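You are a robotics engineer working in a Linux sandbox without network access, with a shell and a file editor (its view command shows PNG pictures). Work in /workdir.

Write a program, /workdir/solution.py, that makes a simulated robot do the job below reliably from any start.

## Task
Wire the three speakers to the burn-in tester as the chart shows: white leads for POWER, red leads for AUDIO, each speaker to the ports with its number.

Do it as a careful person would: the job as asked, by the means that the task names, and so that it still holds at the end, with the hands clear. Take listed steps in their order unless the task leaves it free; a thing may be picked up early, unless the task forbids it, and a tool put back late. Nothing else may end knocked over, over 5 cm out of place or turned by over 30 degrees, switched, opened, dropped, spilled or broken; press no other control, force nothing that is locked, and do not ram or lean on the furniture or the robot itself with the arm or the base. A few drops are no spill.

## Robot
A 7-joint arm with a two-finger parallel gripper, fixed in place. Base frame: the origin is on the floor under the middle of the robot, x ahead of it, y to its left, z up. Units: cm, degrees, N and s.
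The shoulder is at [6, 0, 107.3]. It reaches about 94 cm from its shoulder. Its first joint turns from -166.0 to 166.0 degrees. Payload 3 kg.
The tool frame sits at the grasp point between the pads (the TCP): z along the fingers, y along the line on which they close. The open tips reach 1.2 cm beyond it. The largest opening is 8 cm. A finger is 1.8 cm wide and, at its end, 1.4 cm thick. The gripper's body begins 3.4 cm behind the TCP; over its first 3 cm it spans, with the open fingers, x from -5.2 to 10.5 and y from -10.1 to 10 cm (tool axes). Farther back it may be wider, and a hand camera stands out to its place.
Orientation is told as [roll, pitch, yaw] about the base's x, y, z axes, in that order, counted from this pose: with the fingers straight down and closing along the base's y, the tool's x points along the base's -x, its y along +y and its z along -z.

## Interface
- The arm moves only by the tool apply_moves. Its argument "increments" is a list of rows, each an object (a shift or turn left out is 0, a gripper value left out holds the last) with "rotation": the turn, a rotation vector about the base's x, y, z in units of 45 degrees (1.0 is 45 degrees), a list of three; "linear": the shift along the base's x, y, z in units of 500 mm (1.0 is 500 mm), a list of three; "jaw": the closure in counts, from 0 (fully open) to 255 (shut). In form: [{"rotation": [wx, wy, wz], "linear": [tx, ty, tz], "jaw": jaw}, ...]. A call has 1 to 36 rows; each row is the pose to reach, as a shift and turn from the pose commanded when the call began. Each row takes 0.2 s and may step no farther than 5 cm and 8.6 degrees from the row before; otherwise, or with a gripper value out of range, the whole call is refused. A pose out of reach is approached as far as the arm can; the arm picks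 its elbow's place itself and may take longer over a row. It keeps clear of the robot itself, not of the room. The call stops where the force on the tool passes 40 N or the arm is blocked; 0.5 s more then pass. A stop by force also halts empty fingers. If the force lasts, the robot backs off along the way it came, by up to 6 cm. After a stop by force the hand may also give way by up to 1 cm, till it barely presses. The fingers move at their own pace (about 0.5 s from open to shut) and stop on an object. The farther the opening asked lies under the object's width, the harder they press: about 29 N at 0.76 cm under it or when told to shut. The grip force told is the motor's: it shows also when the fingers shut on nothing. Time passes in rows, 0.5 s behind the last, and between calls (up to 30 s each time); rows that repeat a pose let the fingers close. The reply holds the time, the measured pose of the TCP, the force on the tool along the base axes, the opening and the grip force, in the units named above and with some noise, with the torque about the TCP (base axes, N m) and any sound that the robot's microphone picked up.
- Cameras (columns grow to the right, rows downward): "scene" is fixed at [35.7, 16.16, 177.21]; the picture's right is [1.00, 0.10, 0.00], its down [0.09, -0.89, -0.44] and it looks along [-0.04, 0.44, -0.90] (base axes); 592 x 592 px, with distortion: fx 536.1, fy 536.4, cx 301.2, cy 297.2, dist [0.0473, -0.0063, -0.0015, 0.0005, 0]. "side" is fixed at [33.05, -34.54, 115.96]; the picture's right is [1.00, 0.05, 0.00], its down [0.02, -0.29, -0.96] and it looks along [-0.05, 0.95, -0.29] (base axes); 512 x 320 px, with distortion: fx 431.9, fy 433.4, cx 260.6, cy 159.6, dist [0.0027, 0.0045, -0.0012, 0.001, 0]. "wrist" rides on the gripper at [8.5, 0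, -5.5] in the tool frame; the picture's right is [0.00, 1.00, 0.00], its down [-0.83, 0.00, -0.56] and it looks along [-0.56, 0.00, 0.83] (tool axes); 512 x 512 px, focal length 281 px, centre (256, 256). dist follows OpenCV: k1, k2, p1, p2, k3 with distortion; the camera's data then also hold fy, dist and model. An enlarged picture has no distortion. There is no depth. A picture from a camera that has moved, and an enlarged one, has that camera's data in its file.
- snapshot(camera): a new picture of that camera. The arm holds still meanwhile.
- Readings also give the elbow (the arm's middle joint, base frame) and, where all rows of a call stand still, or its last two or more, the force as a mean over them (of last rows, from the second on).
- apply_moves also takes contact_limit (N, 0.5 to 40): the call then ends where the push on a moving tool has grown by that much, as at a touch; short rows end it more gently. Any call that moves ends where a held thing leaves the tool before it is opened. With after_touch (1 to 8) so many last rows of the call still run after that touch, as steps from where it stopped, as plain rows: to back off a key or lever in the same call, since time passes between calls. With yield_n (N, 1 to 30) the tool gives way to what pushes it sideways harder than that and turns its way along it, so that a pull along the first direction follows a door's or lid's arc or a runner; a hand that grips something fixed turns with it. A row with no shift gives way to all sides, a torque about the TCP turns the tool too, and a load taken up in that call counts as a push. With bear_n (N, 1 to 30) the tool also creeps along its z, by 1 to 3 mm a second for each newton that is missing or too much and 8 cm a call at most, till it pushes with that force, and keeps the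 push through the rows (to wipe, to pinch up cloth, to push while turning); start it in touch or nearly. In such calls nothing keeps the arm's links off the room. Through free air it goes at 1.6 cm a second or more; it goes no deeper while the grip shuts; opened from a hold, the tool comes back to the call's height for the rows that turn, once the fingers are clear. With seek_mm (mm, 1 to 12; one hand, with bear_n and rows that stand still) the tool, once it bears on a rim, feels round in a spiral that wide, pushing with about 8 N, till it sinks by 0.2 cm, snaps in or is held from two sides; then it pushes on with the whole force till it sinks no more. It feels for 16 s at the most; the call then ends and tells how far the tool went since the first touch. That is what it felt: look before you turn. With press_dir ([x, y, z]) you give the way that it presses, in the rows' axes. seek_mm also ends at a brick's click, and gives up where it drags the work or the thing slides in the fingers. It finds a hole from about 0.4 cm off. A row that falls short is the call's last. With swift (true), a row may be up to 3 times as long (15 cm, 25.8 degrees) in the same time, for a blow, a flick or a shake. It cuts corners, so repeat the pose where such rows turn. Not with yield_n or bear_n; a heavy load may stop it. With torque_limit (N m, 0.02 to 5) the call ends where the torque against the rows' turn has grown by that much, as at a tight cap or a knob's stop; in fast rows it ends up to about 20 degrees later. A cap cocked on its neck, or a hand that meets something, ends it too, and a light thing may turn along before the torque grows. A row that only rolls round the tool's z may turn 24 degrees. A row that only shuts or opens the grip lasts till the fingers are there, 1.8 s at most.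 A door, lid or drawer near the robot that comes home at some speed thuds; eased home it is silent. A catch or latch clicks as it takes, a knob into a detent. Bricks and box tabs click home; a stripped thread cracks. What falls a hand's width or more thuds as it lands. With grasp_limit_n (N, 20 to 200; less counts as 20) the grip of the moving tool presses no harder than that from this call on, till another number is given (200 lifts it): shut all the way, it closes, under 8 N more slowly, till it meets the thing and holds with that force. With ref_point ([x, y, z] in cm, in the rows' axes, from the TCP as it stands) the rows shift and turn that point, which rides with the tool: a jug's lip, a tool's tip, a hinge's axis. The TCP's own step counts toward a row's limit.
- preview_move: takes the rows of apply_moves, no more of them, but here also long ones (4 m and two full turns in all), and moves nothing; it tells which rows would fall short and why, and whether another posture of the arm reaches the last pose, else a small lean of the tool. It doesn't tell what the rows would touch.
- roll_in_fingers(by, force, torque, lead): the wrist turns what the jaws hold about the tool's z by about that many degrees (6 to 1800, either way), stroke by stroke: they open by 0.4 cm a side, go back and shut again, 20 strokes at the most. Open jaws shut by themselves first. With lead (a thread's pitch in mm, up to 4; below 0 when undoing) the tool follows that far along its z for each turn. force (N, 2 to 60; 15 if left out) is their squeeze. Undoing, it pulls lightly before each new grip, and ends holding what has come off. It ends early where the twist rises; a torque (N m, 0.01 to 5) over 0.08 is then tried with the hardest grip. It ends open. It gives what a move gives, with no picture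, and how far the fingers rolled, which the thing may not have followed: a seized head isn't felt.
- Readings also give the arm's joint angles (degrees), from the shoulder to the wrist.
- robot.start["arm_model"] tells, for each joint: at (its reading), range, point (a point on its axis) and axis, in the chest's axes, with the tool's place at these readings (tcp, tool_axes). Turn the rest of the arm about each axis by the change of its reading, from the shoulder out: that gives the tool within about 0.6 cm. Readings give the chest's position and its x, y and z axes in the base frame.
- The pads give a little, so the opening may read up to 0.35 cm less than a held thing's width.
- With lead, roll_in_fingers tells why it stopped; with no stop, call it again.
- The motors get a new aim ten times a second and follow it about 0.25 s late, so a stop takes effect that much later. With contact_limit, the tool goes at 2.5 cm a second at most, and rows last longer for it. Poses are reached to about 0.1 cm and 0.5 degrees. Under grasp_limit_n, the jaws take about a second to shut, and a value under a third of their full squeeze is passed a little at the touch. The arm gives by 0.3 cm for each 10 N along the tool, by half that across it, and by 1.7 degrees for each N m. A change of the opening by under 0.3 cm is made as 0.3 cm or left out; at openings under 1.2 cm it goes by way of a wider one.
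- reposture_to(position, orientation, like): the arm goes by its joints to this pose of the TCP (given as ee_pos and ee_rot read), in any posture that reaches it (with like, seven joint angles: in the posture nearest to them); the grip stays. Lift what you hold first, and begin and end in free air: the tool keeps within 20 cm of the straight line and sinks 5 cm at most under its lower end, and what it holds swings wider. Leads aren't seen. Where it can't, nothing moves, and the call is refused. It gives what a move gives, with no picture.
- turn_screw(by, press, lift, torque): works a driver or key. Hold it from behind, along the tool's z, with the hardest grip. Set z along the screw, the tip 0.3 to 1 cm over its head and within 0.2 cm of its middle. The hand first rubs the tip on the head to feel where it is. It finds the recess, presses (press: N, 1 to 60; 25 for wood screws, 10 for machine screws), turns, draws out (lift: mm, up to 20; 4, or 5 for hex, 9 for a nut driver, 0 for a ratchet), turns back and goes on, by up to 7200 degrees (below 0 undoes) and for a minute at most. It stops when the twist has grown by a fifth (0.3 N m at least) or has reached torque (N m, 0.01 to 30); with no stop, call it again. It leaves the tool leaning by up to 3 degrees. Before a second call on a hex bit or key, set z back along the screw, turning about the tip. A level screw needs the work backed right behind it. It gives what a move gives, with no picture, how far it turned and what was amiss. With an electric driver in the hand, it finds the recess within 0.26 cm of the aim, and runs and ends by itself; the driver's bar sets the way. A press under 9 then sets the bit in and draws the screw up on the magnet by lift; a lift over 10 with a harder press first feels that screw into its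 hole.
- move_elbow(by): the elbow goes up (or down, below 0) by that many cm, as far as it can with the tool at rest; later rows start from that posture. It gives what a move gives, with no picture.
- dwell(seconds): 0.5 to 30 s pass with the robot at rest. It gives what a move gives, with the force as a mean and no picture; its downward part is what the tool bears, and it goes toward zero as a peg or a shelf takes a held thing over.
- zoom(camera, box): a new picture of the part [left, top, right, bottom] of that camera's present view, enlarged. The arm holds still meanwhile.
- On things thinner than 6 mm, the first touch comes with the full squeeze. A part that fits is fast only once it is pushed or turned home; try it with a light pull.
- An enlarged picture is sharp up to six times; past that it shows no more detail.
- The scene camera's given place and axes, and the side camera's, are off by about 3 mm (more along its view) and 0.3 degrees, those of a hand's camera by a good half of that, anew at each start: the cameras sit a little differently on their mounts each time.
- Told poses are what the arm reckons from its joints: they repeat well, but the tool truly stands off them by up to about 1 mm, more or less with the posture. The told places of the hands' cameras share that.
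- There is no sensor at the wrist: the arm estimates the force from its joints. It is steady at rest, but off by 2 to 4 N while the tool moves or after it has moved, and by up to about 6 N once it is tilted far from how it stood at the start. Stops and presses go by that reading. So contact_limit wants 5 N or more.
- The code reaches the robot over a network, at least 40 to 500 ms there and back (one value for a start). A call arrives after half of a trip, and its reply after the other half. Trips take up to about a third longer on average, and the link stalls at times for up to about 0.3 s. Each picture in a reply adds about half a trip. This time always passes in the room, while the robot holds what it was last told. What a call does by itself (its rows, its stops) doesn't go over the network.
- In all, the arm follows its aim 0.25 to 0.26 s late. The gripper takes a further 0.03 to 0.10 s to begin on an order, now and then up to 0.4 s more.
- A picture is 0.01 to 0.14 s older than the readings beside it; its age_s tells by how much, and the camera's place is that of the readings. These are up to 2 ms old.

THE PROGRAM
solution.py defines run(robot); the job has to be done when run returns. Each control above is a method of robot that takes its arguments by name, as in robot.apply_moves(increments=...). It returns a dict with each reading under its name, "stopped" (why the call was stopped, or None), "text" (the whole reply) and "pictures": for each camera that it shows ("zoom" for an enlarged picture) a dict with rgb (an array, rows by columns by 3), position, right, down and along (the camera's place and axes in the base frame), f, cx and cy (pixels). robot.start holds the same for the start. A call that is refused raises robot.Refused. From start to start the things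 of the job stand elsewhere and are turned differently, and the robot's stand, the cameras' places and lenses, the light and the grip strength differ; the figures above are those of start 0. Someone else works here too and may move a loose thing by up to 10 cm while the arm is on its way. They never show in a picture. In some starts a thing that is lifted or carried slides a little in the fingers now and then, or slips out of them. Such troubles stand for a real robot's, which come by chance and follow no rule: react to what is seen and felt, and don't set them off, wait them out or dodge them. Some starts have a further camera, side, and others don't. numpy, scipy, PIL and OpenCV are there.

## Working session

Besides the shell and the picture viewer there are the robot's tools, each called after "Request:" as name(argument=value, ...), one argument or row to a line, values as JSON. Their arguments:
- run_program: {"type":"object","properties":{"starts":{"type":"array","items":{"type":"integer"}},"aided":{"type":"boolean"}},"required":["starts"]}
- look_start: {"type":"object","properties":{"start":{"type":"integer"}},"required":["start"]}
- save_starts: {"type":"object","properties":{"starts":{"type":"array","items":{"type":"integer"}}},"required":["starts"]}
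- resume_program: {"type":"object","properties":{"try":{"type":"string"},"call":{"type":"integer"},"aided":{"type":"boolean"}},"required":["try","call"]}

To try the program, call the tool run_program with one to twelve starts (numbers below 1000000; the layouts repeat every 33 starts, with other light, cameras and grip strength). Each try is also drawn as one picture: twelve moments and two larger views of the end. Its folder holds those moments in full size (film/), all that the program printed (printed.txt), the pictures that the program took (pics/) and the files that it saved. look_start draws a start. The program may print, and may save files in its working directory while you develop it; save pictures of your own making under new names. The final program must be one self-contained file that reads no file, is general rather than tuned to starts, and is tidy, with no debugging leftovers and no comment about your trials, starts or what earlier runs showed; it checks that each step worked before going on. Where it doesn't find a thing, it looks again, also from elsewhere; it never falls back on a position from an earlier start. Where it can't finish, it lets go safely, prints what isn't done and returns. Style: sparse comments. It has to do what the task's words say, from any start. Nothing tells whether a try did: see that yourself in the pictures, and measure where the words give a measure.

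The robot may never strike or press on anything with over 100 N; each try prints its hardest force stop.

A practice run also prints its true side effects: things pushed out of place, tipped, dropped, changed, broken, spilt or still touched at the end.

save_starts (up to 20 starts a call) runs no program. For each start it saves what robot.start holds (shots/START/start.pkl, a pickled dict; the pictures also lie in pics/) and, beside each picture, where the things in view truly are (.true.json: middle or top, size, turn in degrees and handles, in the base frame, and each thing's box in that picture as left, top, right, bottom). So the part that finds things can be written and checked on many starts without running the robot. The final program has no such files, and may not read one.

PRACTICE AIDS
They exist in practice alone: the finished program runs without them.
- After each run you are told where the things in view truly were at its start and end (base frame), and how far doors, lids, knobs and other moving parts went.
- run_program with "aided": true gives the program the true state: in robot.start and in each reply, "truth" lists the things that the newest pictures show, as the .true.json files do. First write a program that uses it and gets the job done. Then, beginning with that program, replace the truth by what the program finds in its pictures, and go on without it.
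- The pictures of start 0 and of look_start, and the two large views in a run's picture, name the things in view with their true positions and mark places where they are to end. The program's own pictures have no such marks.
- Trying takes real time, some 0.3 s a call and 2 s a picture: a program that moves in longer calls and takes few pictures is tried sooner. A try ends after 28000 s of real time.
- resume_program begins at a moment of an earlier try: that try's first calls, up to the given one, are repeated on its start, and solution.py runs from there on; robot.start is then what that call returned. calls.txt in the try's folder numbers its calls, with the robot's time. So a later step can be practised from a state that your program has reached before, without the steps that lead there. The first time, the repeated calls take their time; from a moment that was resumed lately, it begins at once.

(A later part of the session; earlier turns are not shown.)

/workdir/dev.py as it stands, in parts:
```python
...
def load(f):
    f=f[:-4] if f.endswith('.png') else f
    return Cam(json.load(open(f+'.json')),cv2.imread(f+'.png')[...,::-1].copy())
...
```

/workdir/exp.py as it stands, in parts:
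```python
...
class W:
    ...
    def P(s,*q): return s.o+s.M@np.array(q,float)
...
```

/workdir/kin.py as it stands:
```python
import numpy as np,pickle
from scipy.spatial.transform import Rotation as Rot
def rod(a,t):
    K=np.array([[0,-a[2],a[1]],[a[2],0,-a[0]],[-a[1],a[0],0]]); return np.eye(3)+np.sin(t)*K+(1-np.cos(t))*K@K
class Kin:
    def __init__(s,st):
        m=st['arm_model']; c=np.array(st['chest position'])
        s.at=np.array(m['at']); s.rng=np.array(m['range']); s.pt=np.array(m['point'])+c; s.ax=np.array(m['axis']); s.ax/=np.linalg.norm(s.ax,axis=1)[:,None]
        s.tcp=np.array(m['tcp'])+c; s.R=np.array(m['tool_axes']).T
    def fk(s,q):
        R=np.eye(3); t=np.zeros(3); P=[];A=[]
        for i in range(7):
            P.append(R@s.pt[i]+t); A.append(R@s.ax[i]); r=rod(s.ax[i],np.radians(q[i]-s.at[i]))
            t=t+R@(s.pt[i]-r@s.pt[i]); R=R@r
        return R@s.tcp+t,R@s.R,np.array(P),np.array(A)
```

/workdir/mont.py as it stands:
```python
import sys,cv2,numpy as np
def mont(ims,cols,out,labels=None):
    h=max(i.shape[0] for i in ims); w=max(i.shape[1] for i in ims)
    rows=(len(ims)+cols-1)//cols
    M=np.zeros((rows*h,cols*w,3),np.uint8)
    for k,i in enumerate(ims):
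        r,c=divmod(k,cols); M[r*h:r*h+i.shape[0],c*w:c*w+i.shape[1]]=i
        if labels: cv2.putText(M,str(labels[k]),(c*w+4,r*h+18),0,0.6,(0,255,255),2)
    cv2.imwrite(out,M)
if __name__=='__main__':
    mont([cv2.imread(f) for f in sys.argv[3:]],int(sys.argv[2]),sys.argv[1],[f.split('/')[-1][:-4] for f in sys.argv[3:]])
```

View /workdir/v/a.png

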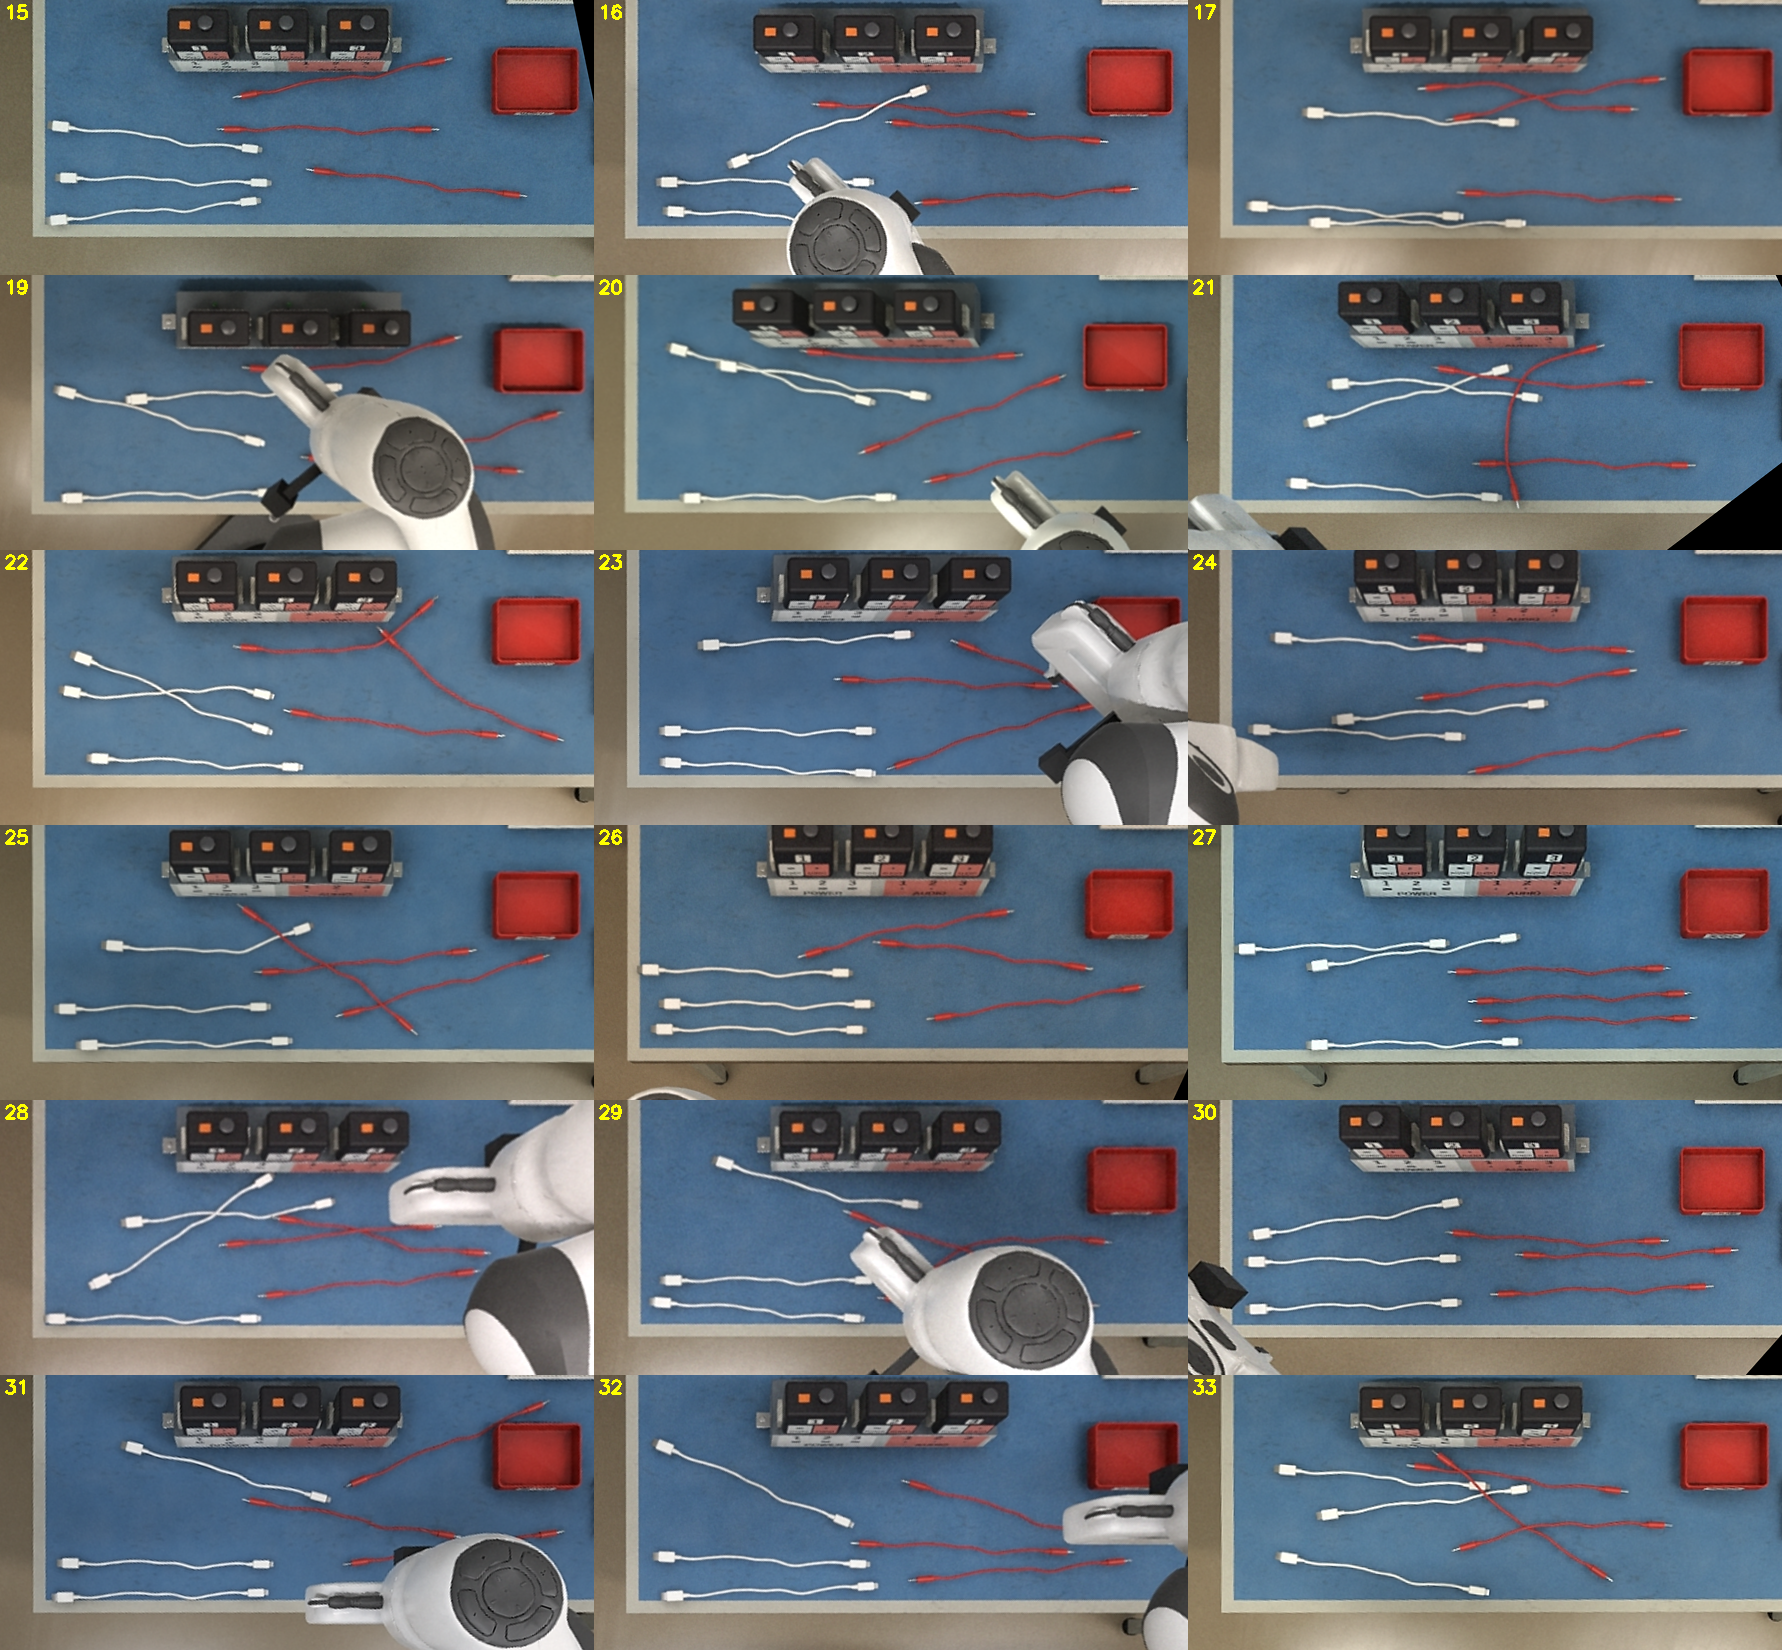

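```bash
cd /workdir; P=runs/009_start32/pics; python3 mont.py v/a.png 3 $P/013_wrist.png $P/015_zoom.png $P/030_wrist.png $P/039_zoom.png $P/040_zoom.png $P/052_wrist.png $P/071_wrist.png $P/073_zoom.png $P/074_zoom.png; ls runs/007_start32/pics runs/008_start32/pics runs/006_start32/pics | tr '\n' ' '
```

```text
runs/006_start32/pics: 000_scene.json 000_scene.png 000_side.json 000_side.png 000_wrist.json 000_wrist.png 003_wrist.json 003_wrist.png 004_zoom.json 004_zoom.png 005_zoom.json 005_zoom.png 008_wrist.json 008_wrist.png 009_zoom.json 009_zoom.png 010_zoom.json 010_zoom.png 011_zoom.json 011_zoom.png 013_wrist.json 013_wrist.png 014_zoom.json 014_zoom.png 015_zoom.json 015_zoom.png 019_wrist.json 019_wrist.png 020_zoom.json 020_zoom.png 021_zoom.json 021_zoom.png 022_zoom.json 022_zoom.png 023_zoom.json 023_zoom.png 024_zoom.json 024_zoom.png 025_zoom.json 025_zoom.png 026_zoom.json 026_zoom.png 027_zoom.json 027_zoom.png 028_wrist.json 028_wrist.png 030_zoom.json 030_zoom.png 031_zoom.json 031_zoom.png 034_zoom.json 034_zoom.png  runs/007_start32/pics: 000_scene.json 000_scene.png 000_side.json 000_side.png 000_wrist.json 000_wrist.png 003_wrist.json 003_wrist.png 009_zoom.json 009_zoom.png 010_zoom.json 010_zoom.png 011_zoom.json 011_zoom.png 014_zoom.json 014_zoom.png 015_zoom.json 015_zoom.png 016_zoom.json 016_zoom.png 017_scene.json 017_scene.png 018_wrist.json 018_wrist.png 019_side.json 019_side.png 022_zoom.json 022_zoom.png 023_zoom.json 023_zoom.png 024_zoom.json 024_zoom.png 025_scene.json 025_scene.png 026_wrist.json 026_wrist.png 027_side.json 027_side.png 043_zoom.json 043_zoom.png 044_zoom.json 044_zoom.png 045_zoom.json 045_zoom.png 050_wrist.json 050_wrist.png 051_zoom.json 051_zoom.png 052_zoom.json 052_zoom.png 054_wrist.json 054_wrist.png 055_scene.json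 055_scene.png 056_wrist.json 056_wrist.png 057_side.json 057_side.png  runs/008_start32/pics: 000_scene.json 000_scene.png 000_side.json 000_side.png 000_wrist.json 000_wrist.png 011_scene.json 011_scene.png 012_wrist.json 012_wrist.png 013_side.json 013_side.png 045_zoom.json 045_zoom.png 046_zoom.json 046_zoom.png 047_zoom.json 047_zoom.png 048_scene.json 048_scene.png 049_wrist.json 049_wrist.png 050_side.json 050_side.png 054_wrist.json 054_wrist.png 055_zoom.json 055_zoom.png 056_zoom.json 056_zoom.png 059_scene.json 059_scene.png 060_wrist.json 060_wrist.png 061_side.json 061_side.png 
```

View /workdir/v/a.png

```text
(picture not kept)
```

```bash
cd /workdir; python3 - <<'E'
from kin import *
np.set_printoptions(precision=3,suppress=True,linewidth=200)
for k in (0,5,18,32):
    st=pickle.load(open('shots/%d/start.pkl'%k,'rb'))
    K=Kin(st); t,R,P,A=K.fk(np.zeros(7))
    print(k,st['chest position'],st['chest axes'] if k==0 else '',st['ee_pos'],st['joint angles']); 
    if k in(0,18): print(t,R,P,A,K.rng,sep='\n')
print(st.keys()); print(st['arm_model'].keys())
S=[]
for k in range(40):
    st=pickle.load(open('shots/%d/start.pkl'%k,'rb')); K=Kin(st); t,R,P,A=K.fk(np.zeros(7)); S.append(np.r_[P[1],t,st['ee_pos'],st['ee_rot']])
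S=np.array(S); print(S.min(0),S.max(0),sep='\n')
E
```

```text
0 [-0.0, -0.01, 107.3] [[1.0, 0.0, 0.0], [0.0, 1.0, 0.0], [0.0, 0.0, 1.0]] [40.67, 13.84, 116.05] [18.7, -33.8, 2.5, 137.9, 1.4, 75.9, 20.4]
[ -2.803  -0.013 197.996]
[[ 1. -0. -0.]
 [ 0.  1. -0.]
 [ 0.  0.  1.]]
[[  6.     -0.01  107.3  ]
 [  6.     -0.01  107.3  ]
 [  6.     -0.011 138.904]
 [ 14.252  -0.012 138.896]
 [  5.996  -0.013 177.291]
 [  5.996  -0.013 177.291]
 [ -2.809  -0.016 187.996]]
[[ 0.  0.  1.]
 [ 0.  1.  0.]
 [ 0. -0.  1.]
 [-0.  1.  0.]
 [-0. -0.  1.]
 [-0.  1.  0.]
 [-0. -0.  1.]]
[[-164.  164.]
 [ -99.   99.]
 [-164.  164.]
 [   6.  174.]
 [-164.  164.]
 [ -33.  179.]
 [-209.  119.]]
5 [-0.0, 0.0, 107.31]  [-9.94, 44.71, 114.45] [79.5, -17.2, 27.1, 124.2, 8.2, 71.4, 103.0]
18 [0.01, 0.01, 107.31]  [0.94, 44.62, 110.76] [47.6, -26.5, 43.5, 132.4, 19.2, 68.5, 80.7]
[ -2.793   0.007 198.009]
[[ 1.  0. -0.]
 [-0.  1. -0.]
 [ 0.  0.  1.]]
[[  6.01    0.01  107.31 ]
 [  6.01    0.01  107.31 ]
 [  6.006   0.01  138.909]
 [ 14.261   0.01  138.914]
 [  6.018   0.004 177.309]
 [  6.018   0.004 177.309]
 [ -2.787   0.008 188.009]]
[[ 0.  0.  1.]
 [-0.  1.  0.]
 [-0. -0.  1.]
 [ 0.  1.  0.]
 [ 0. -0.  1.]
 [ 0.  1.  0.]
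 [-0. -0.  1.]]
[[-164.  164.]
 [ -99.   99.]
 [-164.  164.]
 [   6.  174.]
 [-164.  164.]
 [ -33.  179.]
 [-209.  119.]]
32 [0.01, 0.02, 107.3]  [40.16, 8.68, 110.48] [13.2, -36.8, 0.8, 148.3, 0.7, 68.5, 13.6]
dict_keys(['stopped', 'text', 'time_s', 'ee_pos', 'ee_rot', 'force', 'wrist_torque', 'grip_width', 'grasp_force', 'joint angles', 'elbow', 'chest position', 'chest axes', 'pictures', 'arm_model'])
dict_keys(['at', 'range', 'point', 'axis', 'slides', 'tcp', 'tool_axes'])
[  5.98   -0.02  107.28   -2.83   -0.021 197.972 -17.59  -32.    107.11   -0.1    -0.2    -0.1  ]
[  6.02    0.02  107.31   -2.774   0.03  198.026  54.46   48.98  117.71    0.2     0.1     0.5  ]
```

```bash
mkdir -p /workdir/src && cd /workdir && cat > src/10_arm.py <<'E'
import itertools

import cv2
import numpy as np
from scipy import ndimage
from scipy.optimize import least_squares
from scipy.spatial import cKDTree
from scipy.spatial.transform import Rotation

X, Y, Z = np.eye(3)
DOWN = np.diag([-1.0, 1.0, -1.0])


class Trouble(Exception):
    """A step did not work."""


def vec(*a):
    return np.array(a, float)


def unit(a):
    return a / np.maximum(np.linalg.norm(a, axis=-1, keepdims=True), 1e-9)


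def wrap(deg):
    return (deg + 180) % 360 - 180


def turn(axis, deg):
    """Rotation matrices about coordinate axis 0, 1 or 2."""
    a = np.radians(deg)
    m = np.zeros(np.shape(a) + (3, 3))
    i, j = (axis + 1) % 3, (axis + 2) % 3
    m[..., axis, axis] = 1
    m[..., i, i] = m[..., j, j] = np.cos(a)
    m[..., j, i] = np.sin(a)
    m[..., i, j] = -np.sin(a)
    return m


def rotvec(m):
    return Rotation.from_matrix(m).as_rotvec(degrees=True)


def rotmat(v):
    return Rotation.from_rotvec(v, degrees=True).as_matrix()


# ---------------------------------------------------------------- kinematics

class Kinematics:
    UPPER, FORE, HAND = vec(8.25, 0, 31.6), vec(-8.25, 0, 38.4), vec(-8.8, 0, 20.7)

    def __init__(self, start):
        model = start["arm_model"]
        self.shoulder = vec(*start["chest position"]) + model["point"][1]
        self.low, self.high = np.array(model["range"], float).T

    def forward(self, q):
        """TCP, tool axes, and a point and the axis of each joint."""
        r, p, points, axes = np.eye(3), self.shoulder, [], []
        for i, link in enumerate((0 * X, 0 * X, self.UPPER, self.FORE, 0 * X, self.HAND, 0 * X)):
            points.append(p)
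            axes.append(r[:, 2 - i % 2])
            r = r @ turn(2 - i % 2, q[i])
            p = p + r @ link
        return p, r, np.array(points), np.array(axes)

    def postures(self, p, r, step=3.0):
        """All joint angles within the ranges that reach a pose, sampled along the last joint."""
        q7 = np.arange(self.low[6], self.high[6], step)
        r6 = r @ turn(2, -q7)
        d = np.einsum("nji,nj->ni", r6, p - r6 @ self.HAND - self.shoulder)
        a, b = np.linalg.norm(self.UPPER), np.linalg.norm(self.FORE)
        straight = np.arctan2(self.UPPER[0], self.UPPER[2]) - np.arctan2(self.FORE[0], self.FORE[2])
        found = []
        with np.errstate(invalid="ignore", divide="ignore"):
            q4 = np.degrees(straight + np.arccos(((d * d).sum(1) - a * a - b * b) / (2 * a * b)))
            v = turn(1, -q4) @ self.UPPER + self.FORE
            for side in (1, -1):
                s5 = -d[:, 1] / v[:, 0]
                c5 = side * np.sqrt(1 - s5 * s5)
                q5 = np.degrees(np.arctan2(s5, c5))
                q6 = np.degrees(np.arctan2(v[:, 0] * c5, v[:, 2]) - np.arctan2(d[:, 0], d[:, 2]))
                q6 = wrap(q6 - 70) + 70
                r3 = r6 @ turn(1, -q6) @ turn(2, -q5) @ turn(1, -q4)
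                for s in (1, -1):
                    q1 = np.arctan2(s * r3[:, 1, 2], s * r3[:, 0, 2])
                    q3 = np.arctan2(s * r3[:, 2, 1], -s * r3[:, 2, 0])
                    q2 = s * np.arccos(r3[:, 2, 2])
                    found.append(np.c_[np.degrees(np.c_[q1, q2, q3]), q4, q5, q6, q7])
            q = np.concatenate(found)
            return q[((q > self.low) & (q < self.high)).all(1)]

    def elbow(self, q):
        return self.shoulder + turn(2, q[..., 0]) @ turn(1, q[..., 1]) @ turn(2, q[..., 2]) @ self.UPPER

    def follow(self, q, path):
        """The joint angles along a path of poses, with the least joint motion."""
        out = []
        for goal, goal_r in path:
            for _ in range(3):
                p, r, points, axes = self.forward(q)
                jac = np.r_[np.cross(axes, p - points).T * np.pi / 180, axes.T * 0.3]
                miss = np.r_[goal - p, rotvec(goal_r @ r.T) * 0.3]
                q = q + jac.T @ np.linalg.solve(jac @ jac.T + 1e-4 * np.eye(6), miss)
            out.append(q)
        return np.array(out)
E
python3 - <<'E'
import pickle
exec(open('/workdir/src/10_arm.py').read())
np.set_printoptions(precision=2,suppress=True,linewidth=200)
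st=pickle.load(open('/workdir/shots/18/start.pkl','rb')); K=Kinematics(st)
q=np.array(st['joint angles']); p,r,_,_=K.forward(q); print(p,st['ee_pos'],K.elbow(q),st['elbow'])
Q=K.postures(p,r); print(len(Q)); print(max(np.abs(K.forward(x)[0]-p).max() for x in Q), Q[np.abs(Q-q).sum(1).argmin()],q)
import time;t=time.time()
for i in range(100):K.postures(p,r)
print((time.time()-t)/100)
E
cat runs/009_start32/printed.txt | head -30
```

```text
[  0.93  44.64 110.84] [0.94, 44.62, 110.76] [ -4.08  -2.62 138.26] [-4.12, -2.6, 138.29]
44
4.263256414560601e-14 [ 50.5  -25.38  41.11 132.51  17.61  68.01  82.  ] [ 47.6 -26.5  43.5 132.4  19.2  68.5  80.7]
0.00031394243240356445
go [41.87 61.55 92.  ] err [-0.05 -0.03 -0.01] [-0.1 -0.1 -0. ] F [0.3, 0.1, -1.2] w 2.94 0.0 None t 3.4 []
go [41.87 61.55 76.2 ] err [ 0.02 -0.09  0.  ] [-0.  -0.2 -0.1] F [1.1, -3.7, 0.1] w 2.94 0.1 None t 4.9 []
go [41.87 61.55 75.  ] err [-0.   -0.09  0.46] [-0.1 -0.1 -0. ] F [0.3, -1.4, -0.7] w 2.94 0.0 stopped in row 9: the force on the tool changed by as much as was asked; the commanded pose now lies on the row's line, as far along as the tool got t 7.4 []
go [41.87 61.55 75.48] err [ 0.01  0.08 -0.03] [ 0.1 -0.1 -0.1] F [1.1, -0.8, -1.1] w 2.94 0.1 None t 8.3 []
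go [41.87 61.55 75.48] err [ 0.02  0.07 -0.03] [ 0.1 -0.1 -0.1] F [1.2, -0.9, -1.0] w 1.54 30.9 None t 9.9 []
go [41.87 61.55 80.  ] err [-0.02  0.05 -0.01] [ 0.1 -0.1 -0.1] F [1.2, -1.0, -0.2] w 1.54 30.9 None t 11.1 []
go [45.7  53.87 80.18] err [-0.01  0.01 -0.06] [-0.  -0.  -0.1] F [0.6, -2.2, -0.2] w 1.54 31.3 None t 12.2 []
go [48.18 42.14 80.06] err [ 0.    0.09 -0.01] [ 0.1 -0.3  0.1] F [0.6, 0.8, -1.0] w 1.54 30.4 None t 15.4 []
go [55.68 42.1  77.91] err [-0.12  0.15 -0.02] [ 0.1 -0.3  0.2] F [1.0, -0.2, -2.1] w 1.54 30.9 None t 17.3 []
w [-32.18 -24.04   0.22] 93 t90 | s [ -2.08 -22.38   0.22] -87 t90 | w [-13.49  -3.24   2.62] 0 t93 | s [  4.21 -20.65   0.22] -99 t90 | w [-33.7   -0.45   0.22] 68 t90 | s [ -5.15 -10.1    0.22] -111 t90  TCP [-13.43  -4.08   3.71]
   cmd -0.10 at [-0.07 -0.08 -0.04] F [-0.4 -0.4 -1.1] M [ 0.06 -0.01 -0.03] 1.54 []
   cmd 0.05 at [-0.07  0.07 -0.03] F [-0.7 -0.  -0.8] M [-0.03 -0.04  0.09] 1.54 []
   cmd 0.20 at [-0.04  0.18 -0.03] F [-0.7 -0.1  0.5] M [-0.14 -0.03  0.13] 1.54 []
   cmd 0.35 at [-0.07  0.28  0.  ] F [-0.29 -2.4   1.  ] M [-0.07 -0.13  0.01] 1.54 []
   cmd 0.50 at [-0.07  0.29  0.  ] F [ 0.52 -4.6   0.9 ] M [-0.1  -0.11  0.01] 1.54 []
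   cmd 0.65 at [-0.05  0.31  0.01] F [ 1.74 -7.59  1.4 ] M [-0.11 -0.18 -0.1 ] 1.54 []
   cmd 0.80 at [ 0.    0.57 -0.01] F [ 2.73 -5.89  1.7 ] M [-0.16 -0.1  -0.05] 1.54 []
   cmd 0.95 at [ 0.    0.66 -0.01] F [ 3.24 -6.58  1.8 ] M [-0.21  0.01 -0.04] 1.54 []
   cmd 1.10 at [0.01 0.76 0.01] F [ 3.55 -8.58  2.  ] M [-0.26 -0.07  0.03] 1.54 []
   cmd 1.25 at [0.01 0.91 0.02] F [ 2.45 -9.89  2.6 ] M [-0.16 -0.03 -0.02] 1.54 []
   cmd 1.40 at [0.   1.03 0.02] F [  3.15 -10.18   2.8 ] M [-0.04  0.02 -0.03] 1.54 ['heard: snap']
w [-32.18 -24.04   0.22] 93 t90 | w [-13.3   -1.64   2.72] 0 t93 | w [-33.7   -0.45   0.22] 68 t90  TCP [-13.28  -2.43   3.75]
go [57.16 42.09 77.93] err [ 0.05 -0.   -0.01] [-0.  -0.3  0.1] F [0.9, -1.6, 0.8] w 1.54 31.2 None t 32.3 []
go [57.16 42.09 77.93] err [0.01 0.08 0.  ] [-0.  -0.3  0.1] F [-1.0, 0.1, 0.2] w 2.53 0.0 None t 33.6 []
go [56.16 42.1  81.93] err [-0.    0.07  0.01] [ 0.1 -0.3  0.2] F [0.0, 0.2, -1.0] w 2.53 0.1 None t 34.6 []
go [53.16 42.11 95.93] err [ 1.43  0.01 -7.11] [ 0.5 -0.2  0.3] F [0.3, 1.4, -2.5] w 2.53 0.2 None t 35.8 []
w [-32.18 -24.04   0.22] 93 t90 | s [ -2.08 -22.38   0.22] -87 t90 | w [-13.3   -1.64   2.72] 0 t93 | s [  4.21 -20.65   0.22] -99 t90 | w [-33.7   -0.45   0.22] 68 t90 | s [ -5.15 -10.1    0.22] -111 t90  TCP [-13.3   -5.05  14.64]
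go [43.97 29.8  92.  ] err [ 1.44 -0.09 -7.12] [0.6 0.5 0.1] F [0.9, 1.1, -0.8] w 2.53 0.1 None t 39.4 []
go [43.97 29.8  76.2 ] err [ 2.03 -0.04  0.23] [1.  0.4 0.2] F [-0.1, -2.1, 3.6] w 2.53 0.3 stopped in row 4: the force on the tool passed its limit at 156 N (the readings are from after the stop); the commanded pose is now the measured one t 40.8 []
go [43.97 29.8  75.  ] err [ 1.6  -0.06  1.42] [-0.  -0.2 -0. ] F [1.4, -0.6, 2.5] w 2.53 0.2 stopped in row 6: the force on the tool changed by as much as was asked; the commanded pose now lies on the row's line, as far along as the tool got t 42.7 []
```

```bash
cd /workdir; python3 - <<'E'
import pickle,json
exec(open('/workdir/src/10_arm.py').read())
np.set_printoptions(precision=3,suppress=True,linewidth=200)
for k in range(0,40,2):
    st=pickle.load(open('shots/%d/start.pkl'%k,'rb')); c=st['pictures']['wrist']
    R=Rotation.from_euler('xyz',st['ee_rot'],degrees=True).as_matrix()@DOWN
    tr=json.load(open('shots/%d/pics/000_scene.true.json'%k))
    tr=tr if isinstance(tr,list) else tr.get('things',tr)
    print(k,(np.array(c['position'])-st['ee_pos'])@R,np.array(c['right'])@R,np.array(c['along'])@R,c['f'],c['cx'],c['cy'],c.get('dist'),c['rgb'].shape,list(st['pictures']),min(t['foot_top_z'][0] for t in tr) if tr else None)
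print({k:v for k,v in c.items() if k!='rgb'})
E
```

```text
Traceback (most recent call last):
  File "<stdin>", line 9, in <module>
  File "<stdin>", line 9, in <genexpr>
KeyError: 'foot_top_z'
```

```bash
cd /workdir; P=runs/006_start32/pics; python3 mont.py v/a.png 4 $P/003_wrist.png $P/004_zoom.png $P/005_zoom.png $P/009_zoom.png $P/019_wrist.png $P/021_zoom.png $P/022_zoom.png $P/030_zoom.png $P/031_zoom.png $P/034_zoom.png runs/007_start32/pics/014_zoom.png runs/007_start32/pics/022_zoom.png
```

```text
(no output)
```

View /workdir/v/a.png

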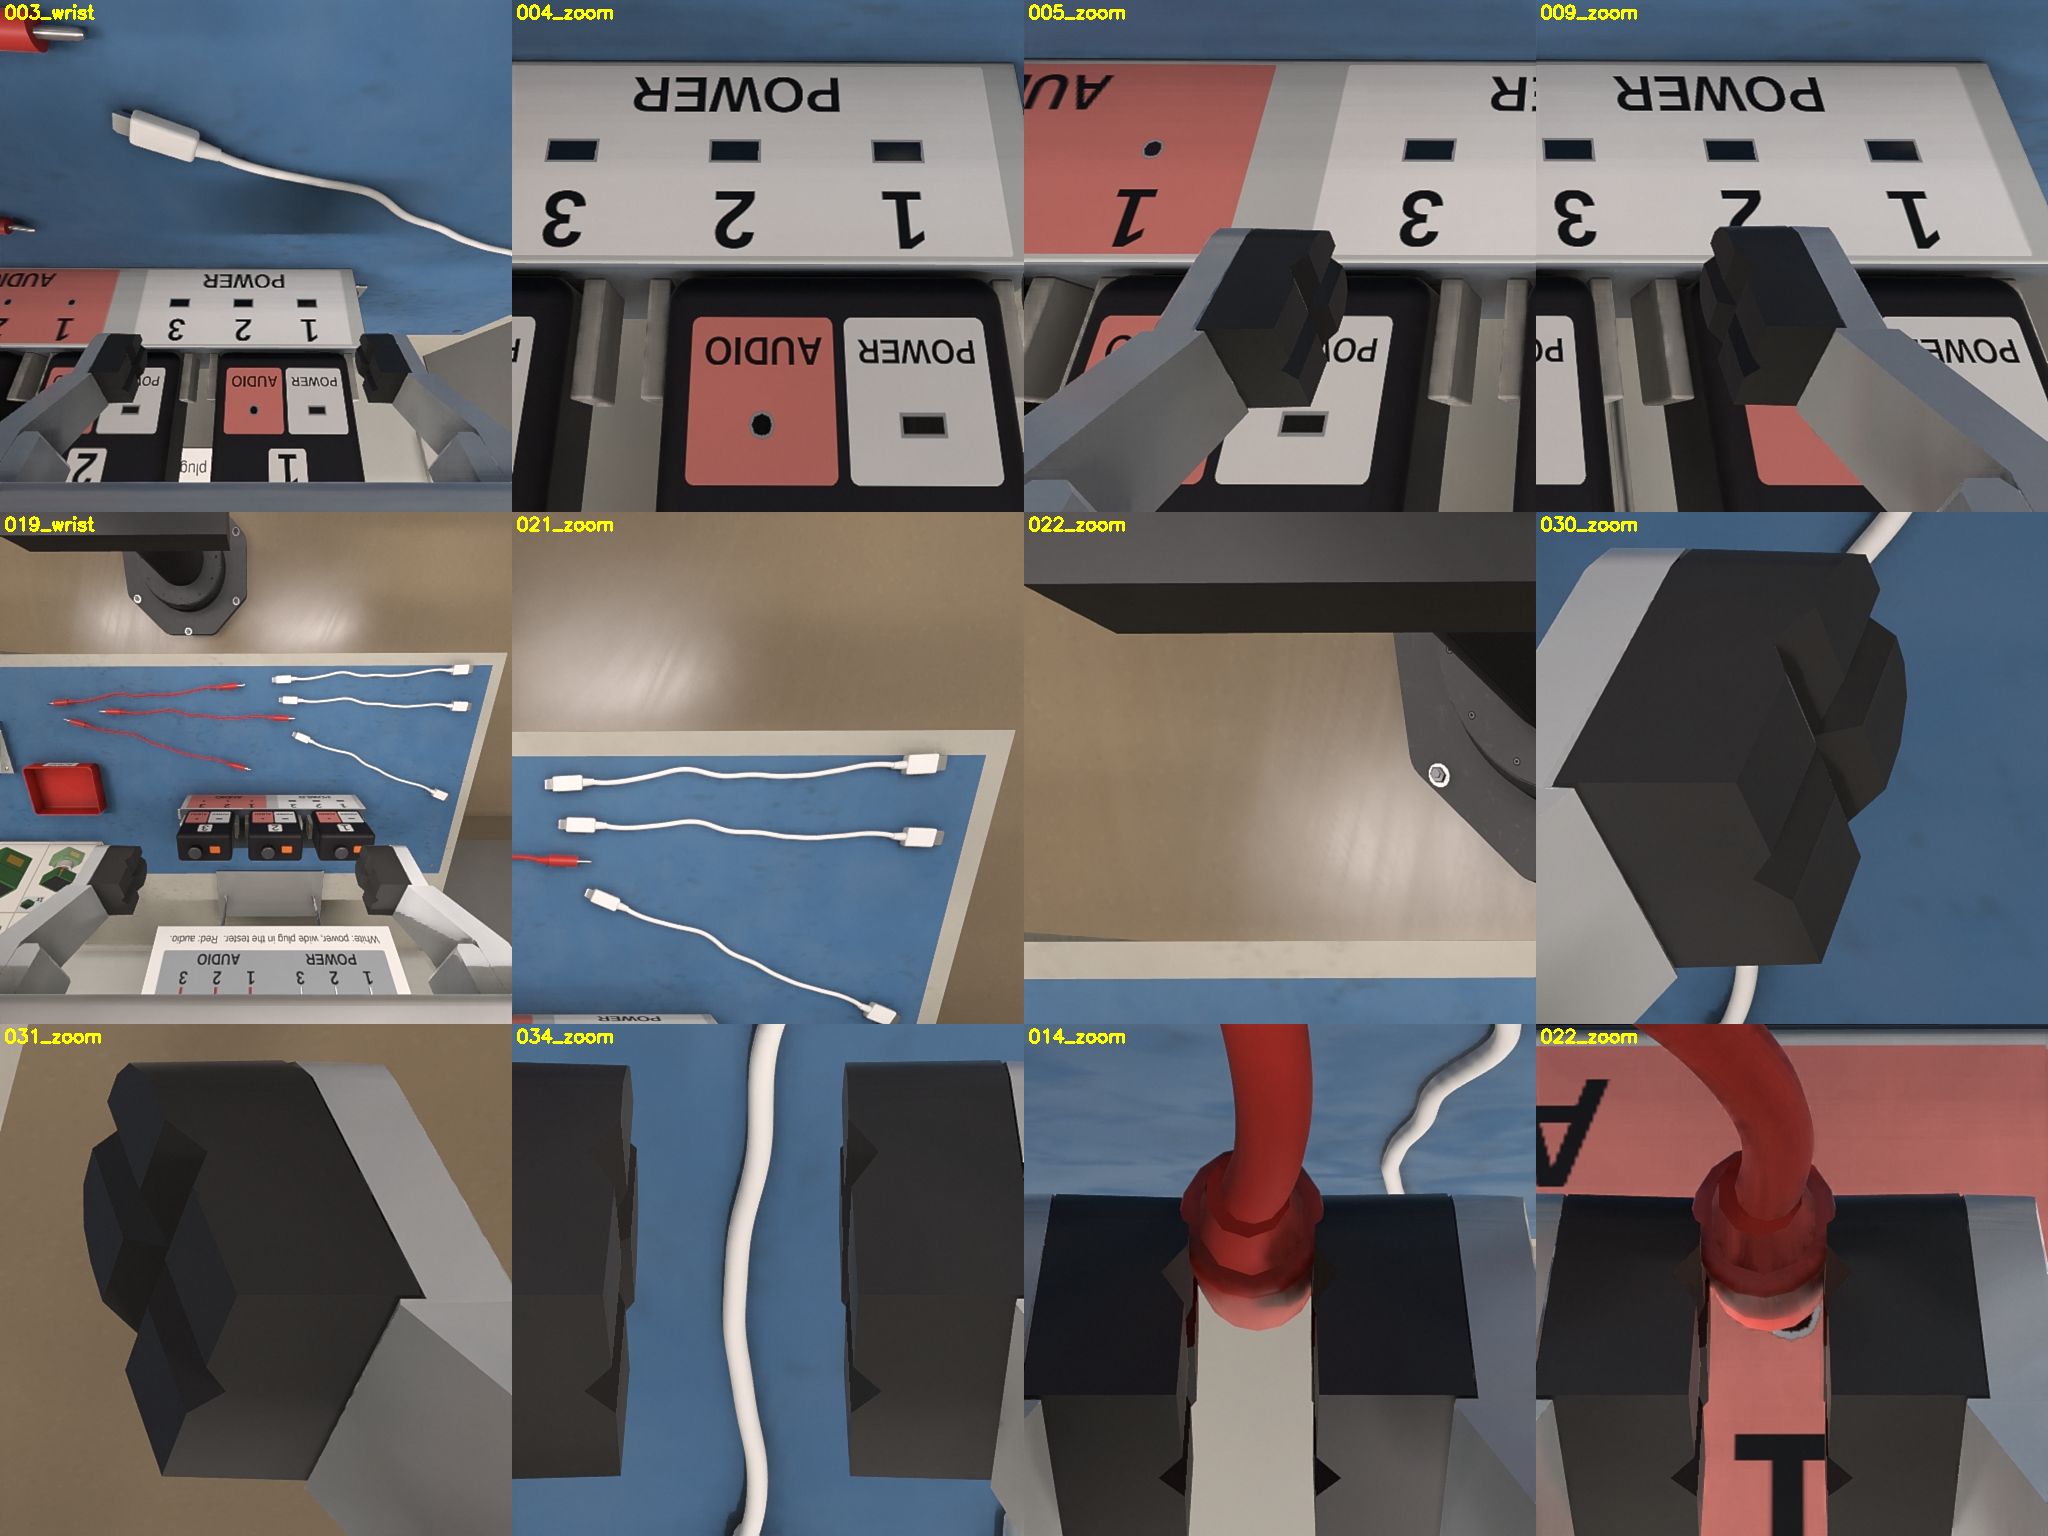

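```bash
cd /workdir; python3 - <<'E'
import pickle,json
exec(open('/workdir/src/10_arm.py').read())
np.set_printoptions(precision=3,suppress=True,linewidth=200)
for k in range(0,40,3):
    st=pickle.load(open('shots/%d/start.pkl'%k,'rb')); c=st['pictures']['wrist']
    R=Rotation.from_euler('xyz',st['ee_rot'],degrees=True).as_matrix()@DOWN
    tr=json.load(open('shots/%d/pics/000_scene.true.json'%k))
    print(k,(np.array(c['position'])-st['ee_pos'])@R,np.array(c['right'])@R,np.array(c['along'])@R,c['f'],c['cx'],c['cy'],c.get('dist'),c['rgb'].shape,list(st['pictures']))
print({k:v for k,v in c.items() if k!='rgb'}); print(str(tr)[:900])
print(open('runs/006_start32/pics/030_zoom.json').read())
E
```

```text
0 [ 8.43 -0.04 -5.56] [0.    1.    0.001] [-0.561 -0.001  0.828] 280.7 256.0 256.0 None (512, 512, 3) ['scene', 'wrist', 'side']
3 [ 8.43  -0.015 -5.575] [ 0.001  1.    -0.001] [-0.562  0.001  0.827] 280.7 256.0 256.0 None (512, 512, 3) ['scene', 'wrist', 'side']
6 [ 8.51   0.065 -5.56 ] [-0.001  1.     0.001] [-0.563 -0.002  0.826] 280.7 256.0 256.0 None (512, 512, 3) ['scene', 'wrist', 'side']
9 [ 8.43 -0.01 -5.53] [-0.     1.    -0.001] [-0.563  0.001  0.827] 280.7 256.0 256.0 None (512, 512, 3) ['scene', 'wrist', 'side']
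12 [ 8.52 -0.07 -5.57] [0. 1. 0.] [-0.562 -0.     0.827] 280.7 256.0 256.0 None (512, 512, 3) ['scene', 'wrist', 'side']
15 [ 8.46 -0.01 -5.54] [ 0.001  1.    -0.   ] [-0.563  0.001  0.826] 280.7 256.0 256.0 None (512, 512, 3) ['scene', 'wrist', 'side']
18 [ 8.53  -0.045 -5.57 ] [0.001 1.    0.   ] [-0.561  0.     0.828] 280.7 256.0 256.0 None (512, 512, 3) ['scene', 'wrist', 'side']
21 [ 8.48  0.01 -5.54] [ 0.     1.    -0.001] [-0.562  0.     0.827] 280.7 256.0 256.0 None (512, 512, 3) ['scene', 'wrist', 'side']
24 [ 8.45   0.034 -5.565] [ 0.002  1.    -0.002] [-0.562  0.002  0.827] 280.7 256.0 256.0 None (512, 512, 3) ['scene', 'wrist', 'side']
27 [ 8.47  0.06 -5.54] [-0.001  1.    -0.   ] [-0.562 -0.     0.827] 280.7 256.0 256.0 None (512, 512, 3) ['scene', 'wrist', 'side']
30 [ 8.53   0.04  -5.525] [0.001 1.    0.001] [-0.563  0.     0.826] 280.7 256.0 256.0 None (512, 512, 3) ['scene', 'wrist', 'side']
33 [ 8.5  -0.05 -5.54] [0.001 1.    0.   ] [-0.565  0.     0.825] 280.7 256.0 256.0 None (512, 512, 3) ['scene', 'wrist', 'side']
36 [ 8.58  -0.035 -5.55 ] [-0.001  1.     0.002] [-0.562 -0.002  0.827] 280.7 256.0 256.0 None (512, 512, 3) ['scene', 'wrist', 'side']
39 [ 8.49  0.05 -5.56] [0.001 1.    0.001] [-0.561  0.     0.828] 280.7 256.0 256.0 None (512, 512, 3) ['scene', 'wrist', 'side']
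{'position': array([ 41.  ,  20.02, 119.59]), 'right': array([-0.001,  1.   , -0.001]), 'down': array([0.828, 0.001, 0.561]), 'along': array([ 0.561,  0.   , -0.828]), 'f': 280.7, 'cx': 256.0, 'cy': 256.0, 'age_s': 0.084}
{'time_s': 0.0, 'things': [{'name': 'white power lead', 'centre': [41.6, 23.3, 74.2], 'corners': [[41.6, 36.4, 74.4], [41.7, 10.2, 74.4], [41.7, 10.2, 74.4], [41.6, 36.4, 74.4]], 'top_z': 74.4, 'box': [155, 274, 247, 371]}, {'name': 'wide white plug', 'centre': [41.6, 38.4, 74.4], 'size': [1.6, 0.9, 4.5], 'yaw': 0.0, 'tilt': 90, 'foot_top_z': [74.0, 74.9]}, {'name': 'slim white plug', 'centre': [41.7, 8.2, 74.4], 'size': [1.2, 0.8, 4.2], 'yaw': -180.0, 'tilt': 90, 'foot_top_z': [74.0, 74.8], 'box': [245, 370, 263, 389]}, {'name': 'red audio lead', 'centre': [49.0, -19.1, 74.2], 'corners': [[46.5, -6.2, 74.5], [51.4, -31.9, 74.5], [51.4, -31.9, 74.5], [46.5, -6.2, 74.5]], 'top_z': 74.5, 'box': [330, 420, 457, 514]}, {'name': 'red plug', 'centre': [46.1, -3.9, 74.5], 'size': [1.0, 1.0, 5.0], 'yaw': 11.0, 'tilt': 90, 'foot_top_z': [74.0, 75.0], 'box': [307, 403, 331, 422]}, {'name': 'red pl
{"position": [41.51, 25.33, 91.68], "right": [-1.0, 0.004, 0.0003], "down": [0.0034, 0.8235, 0.5674], "along": [0.0021, 0.5674, -0.8235], "f": 1671.0, "cx": 1018.0, "cy": -422.7, "age_s": 0.094}
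```

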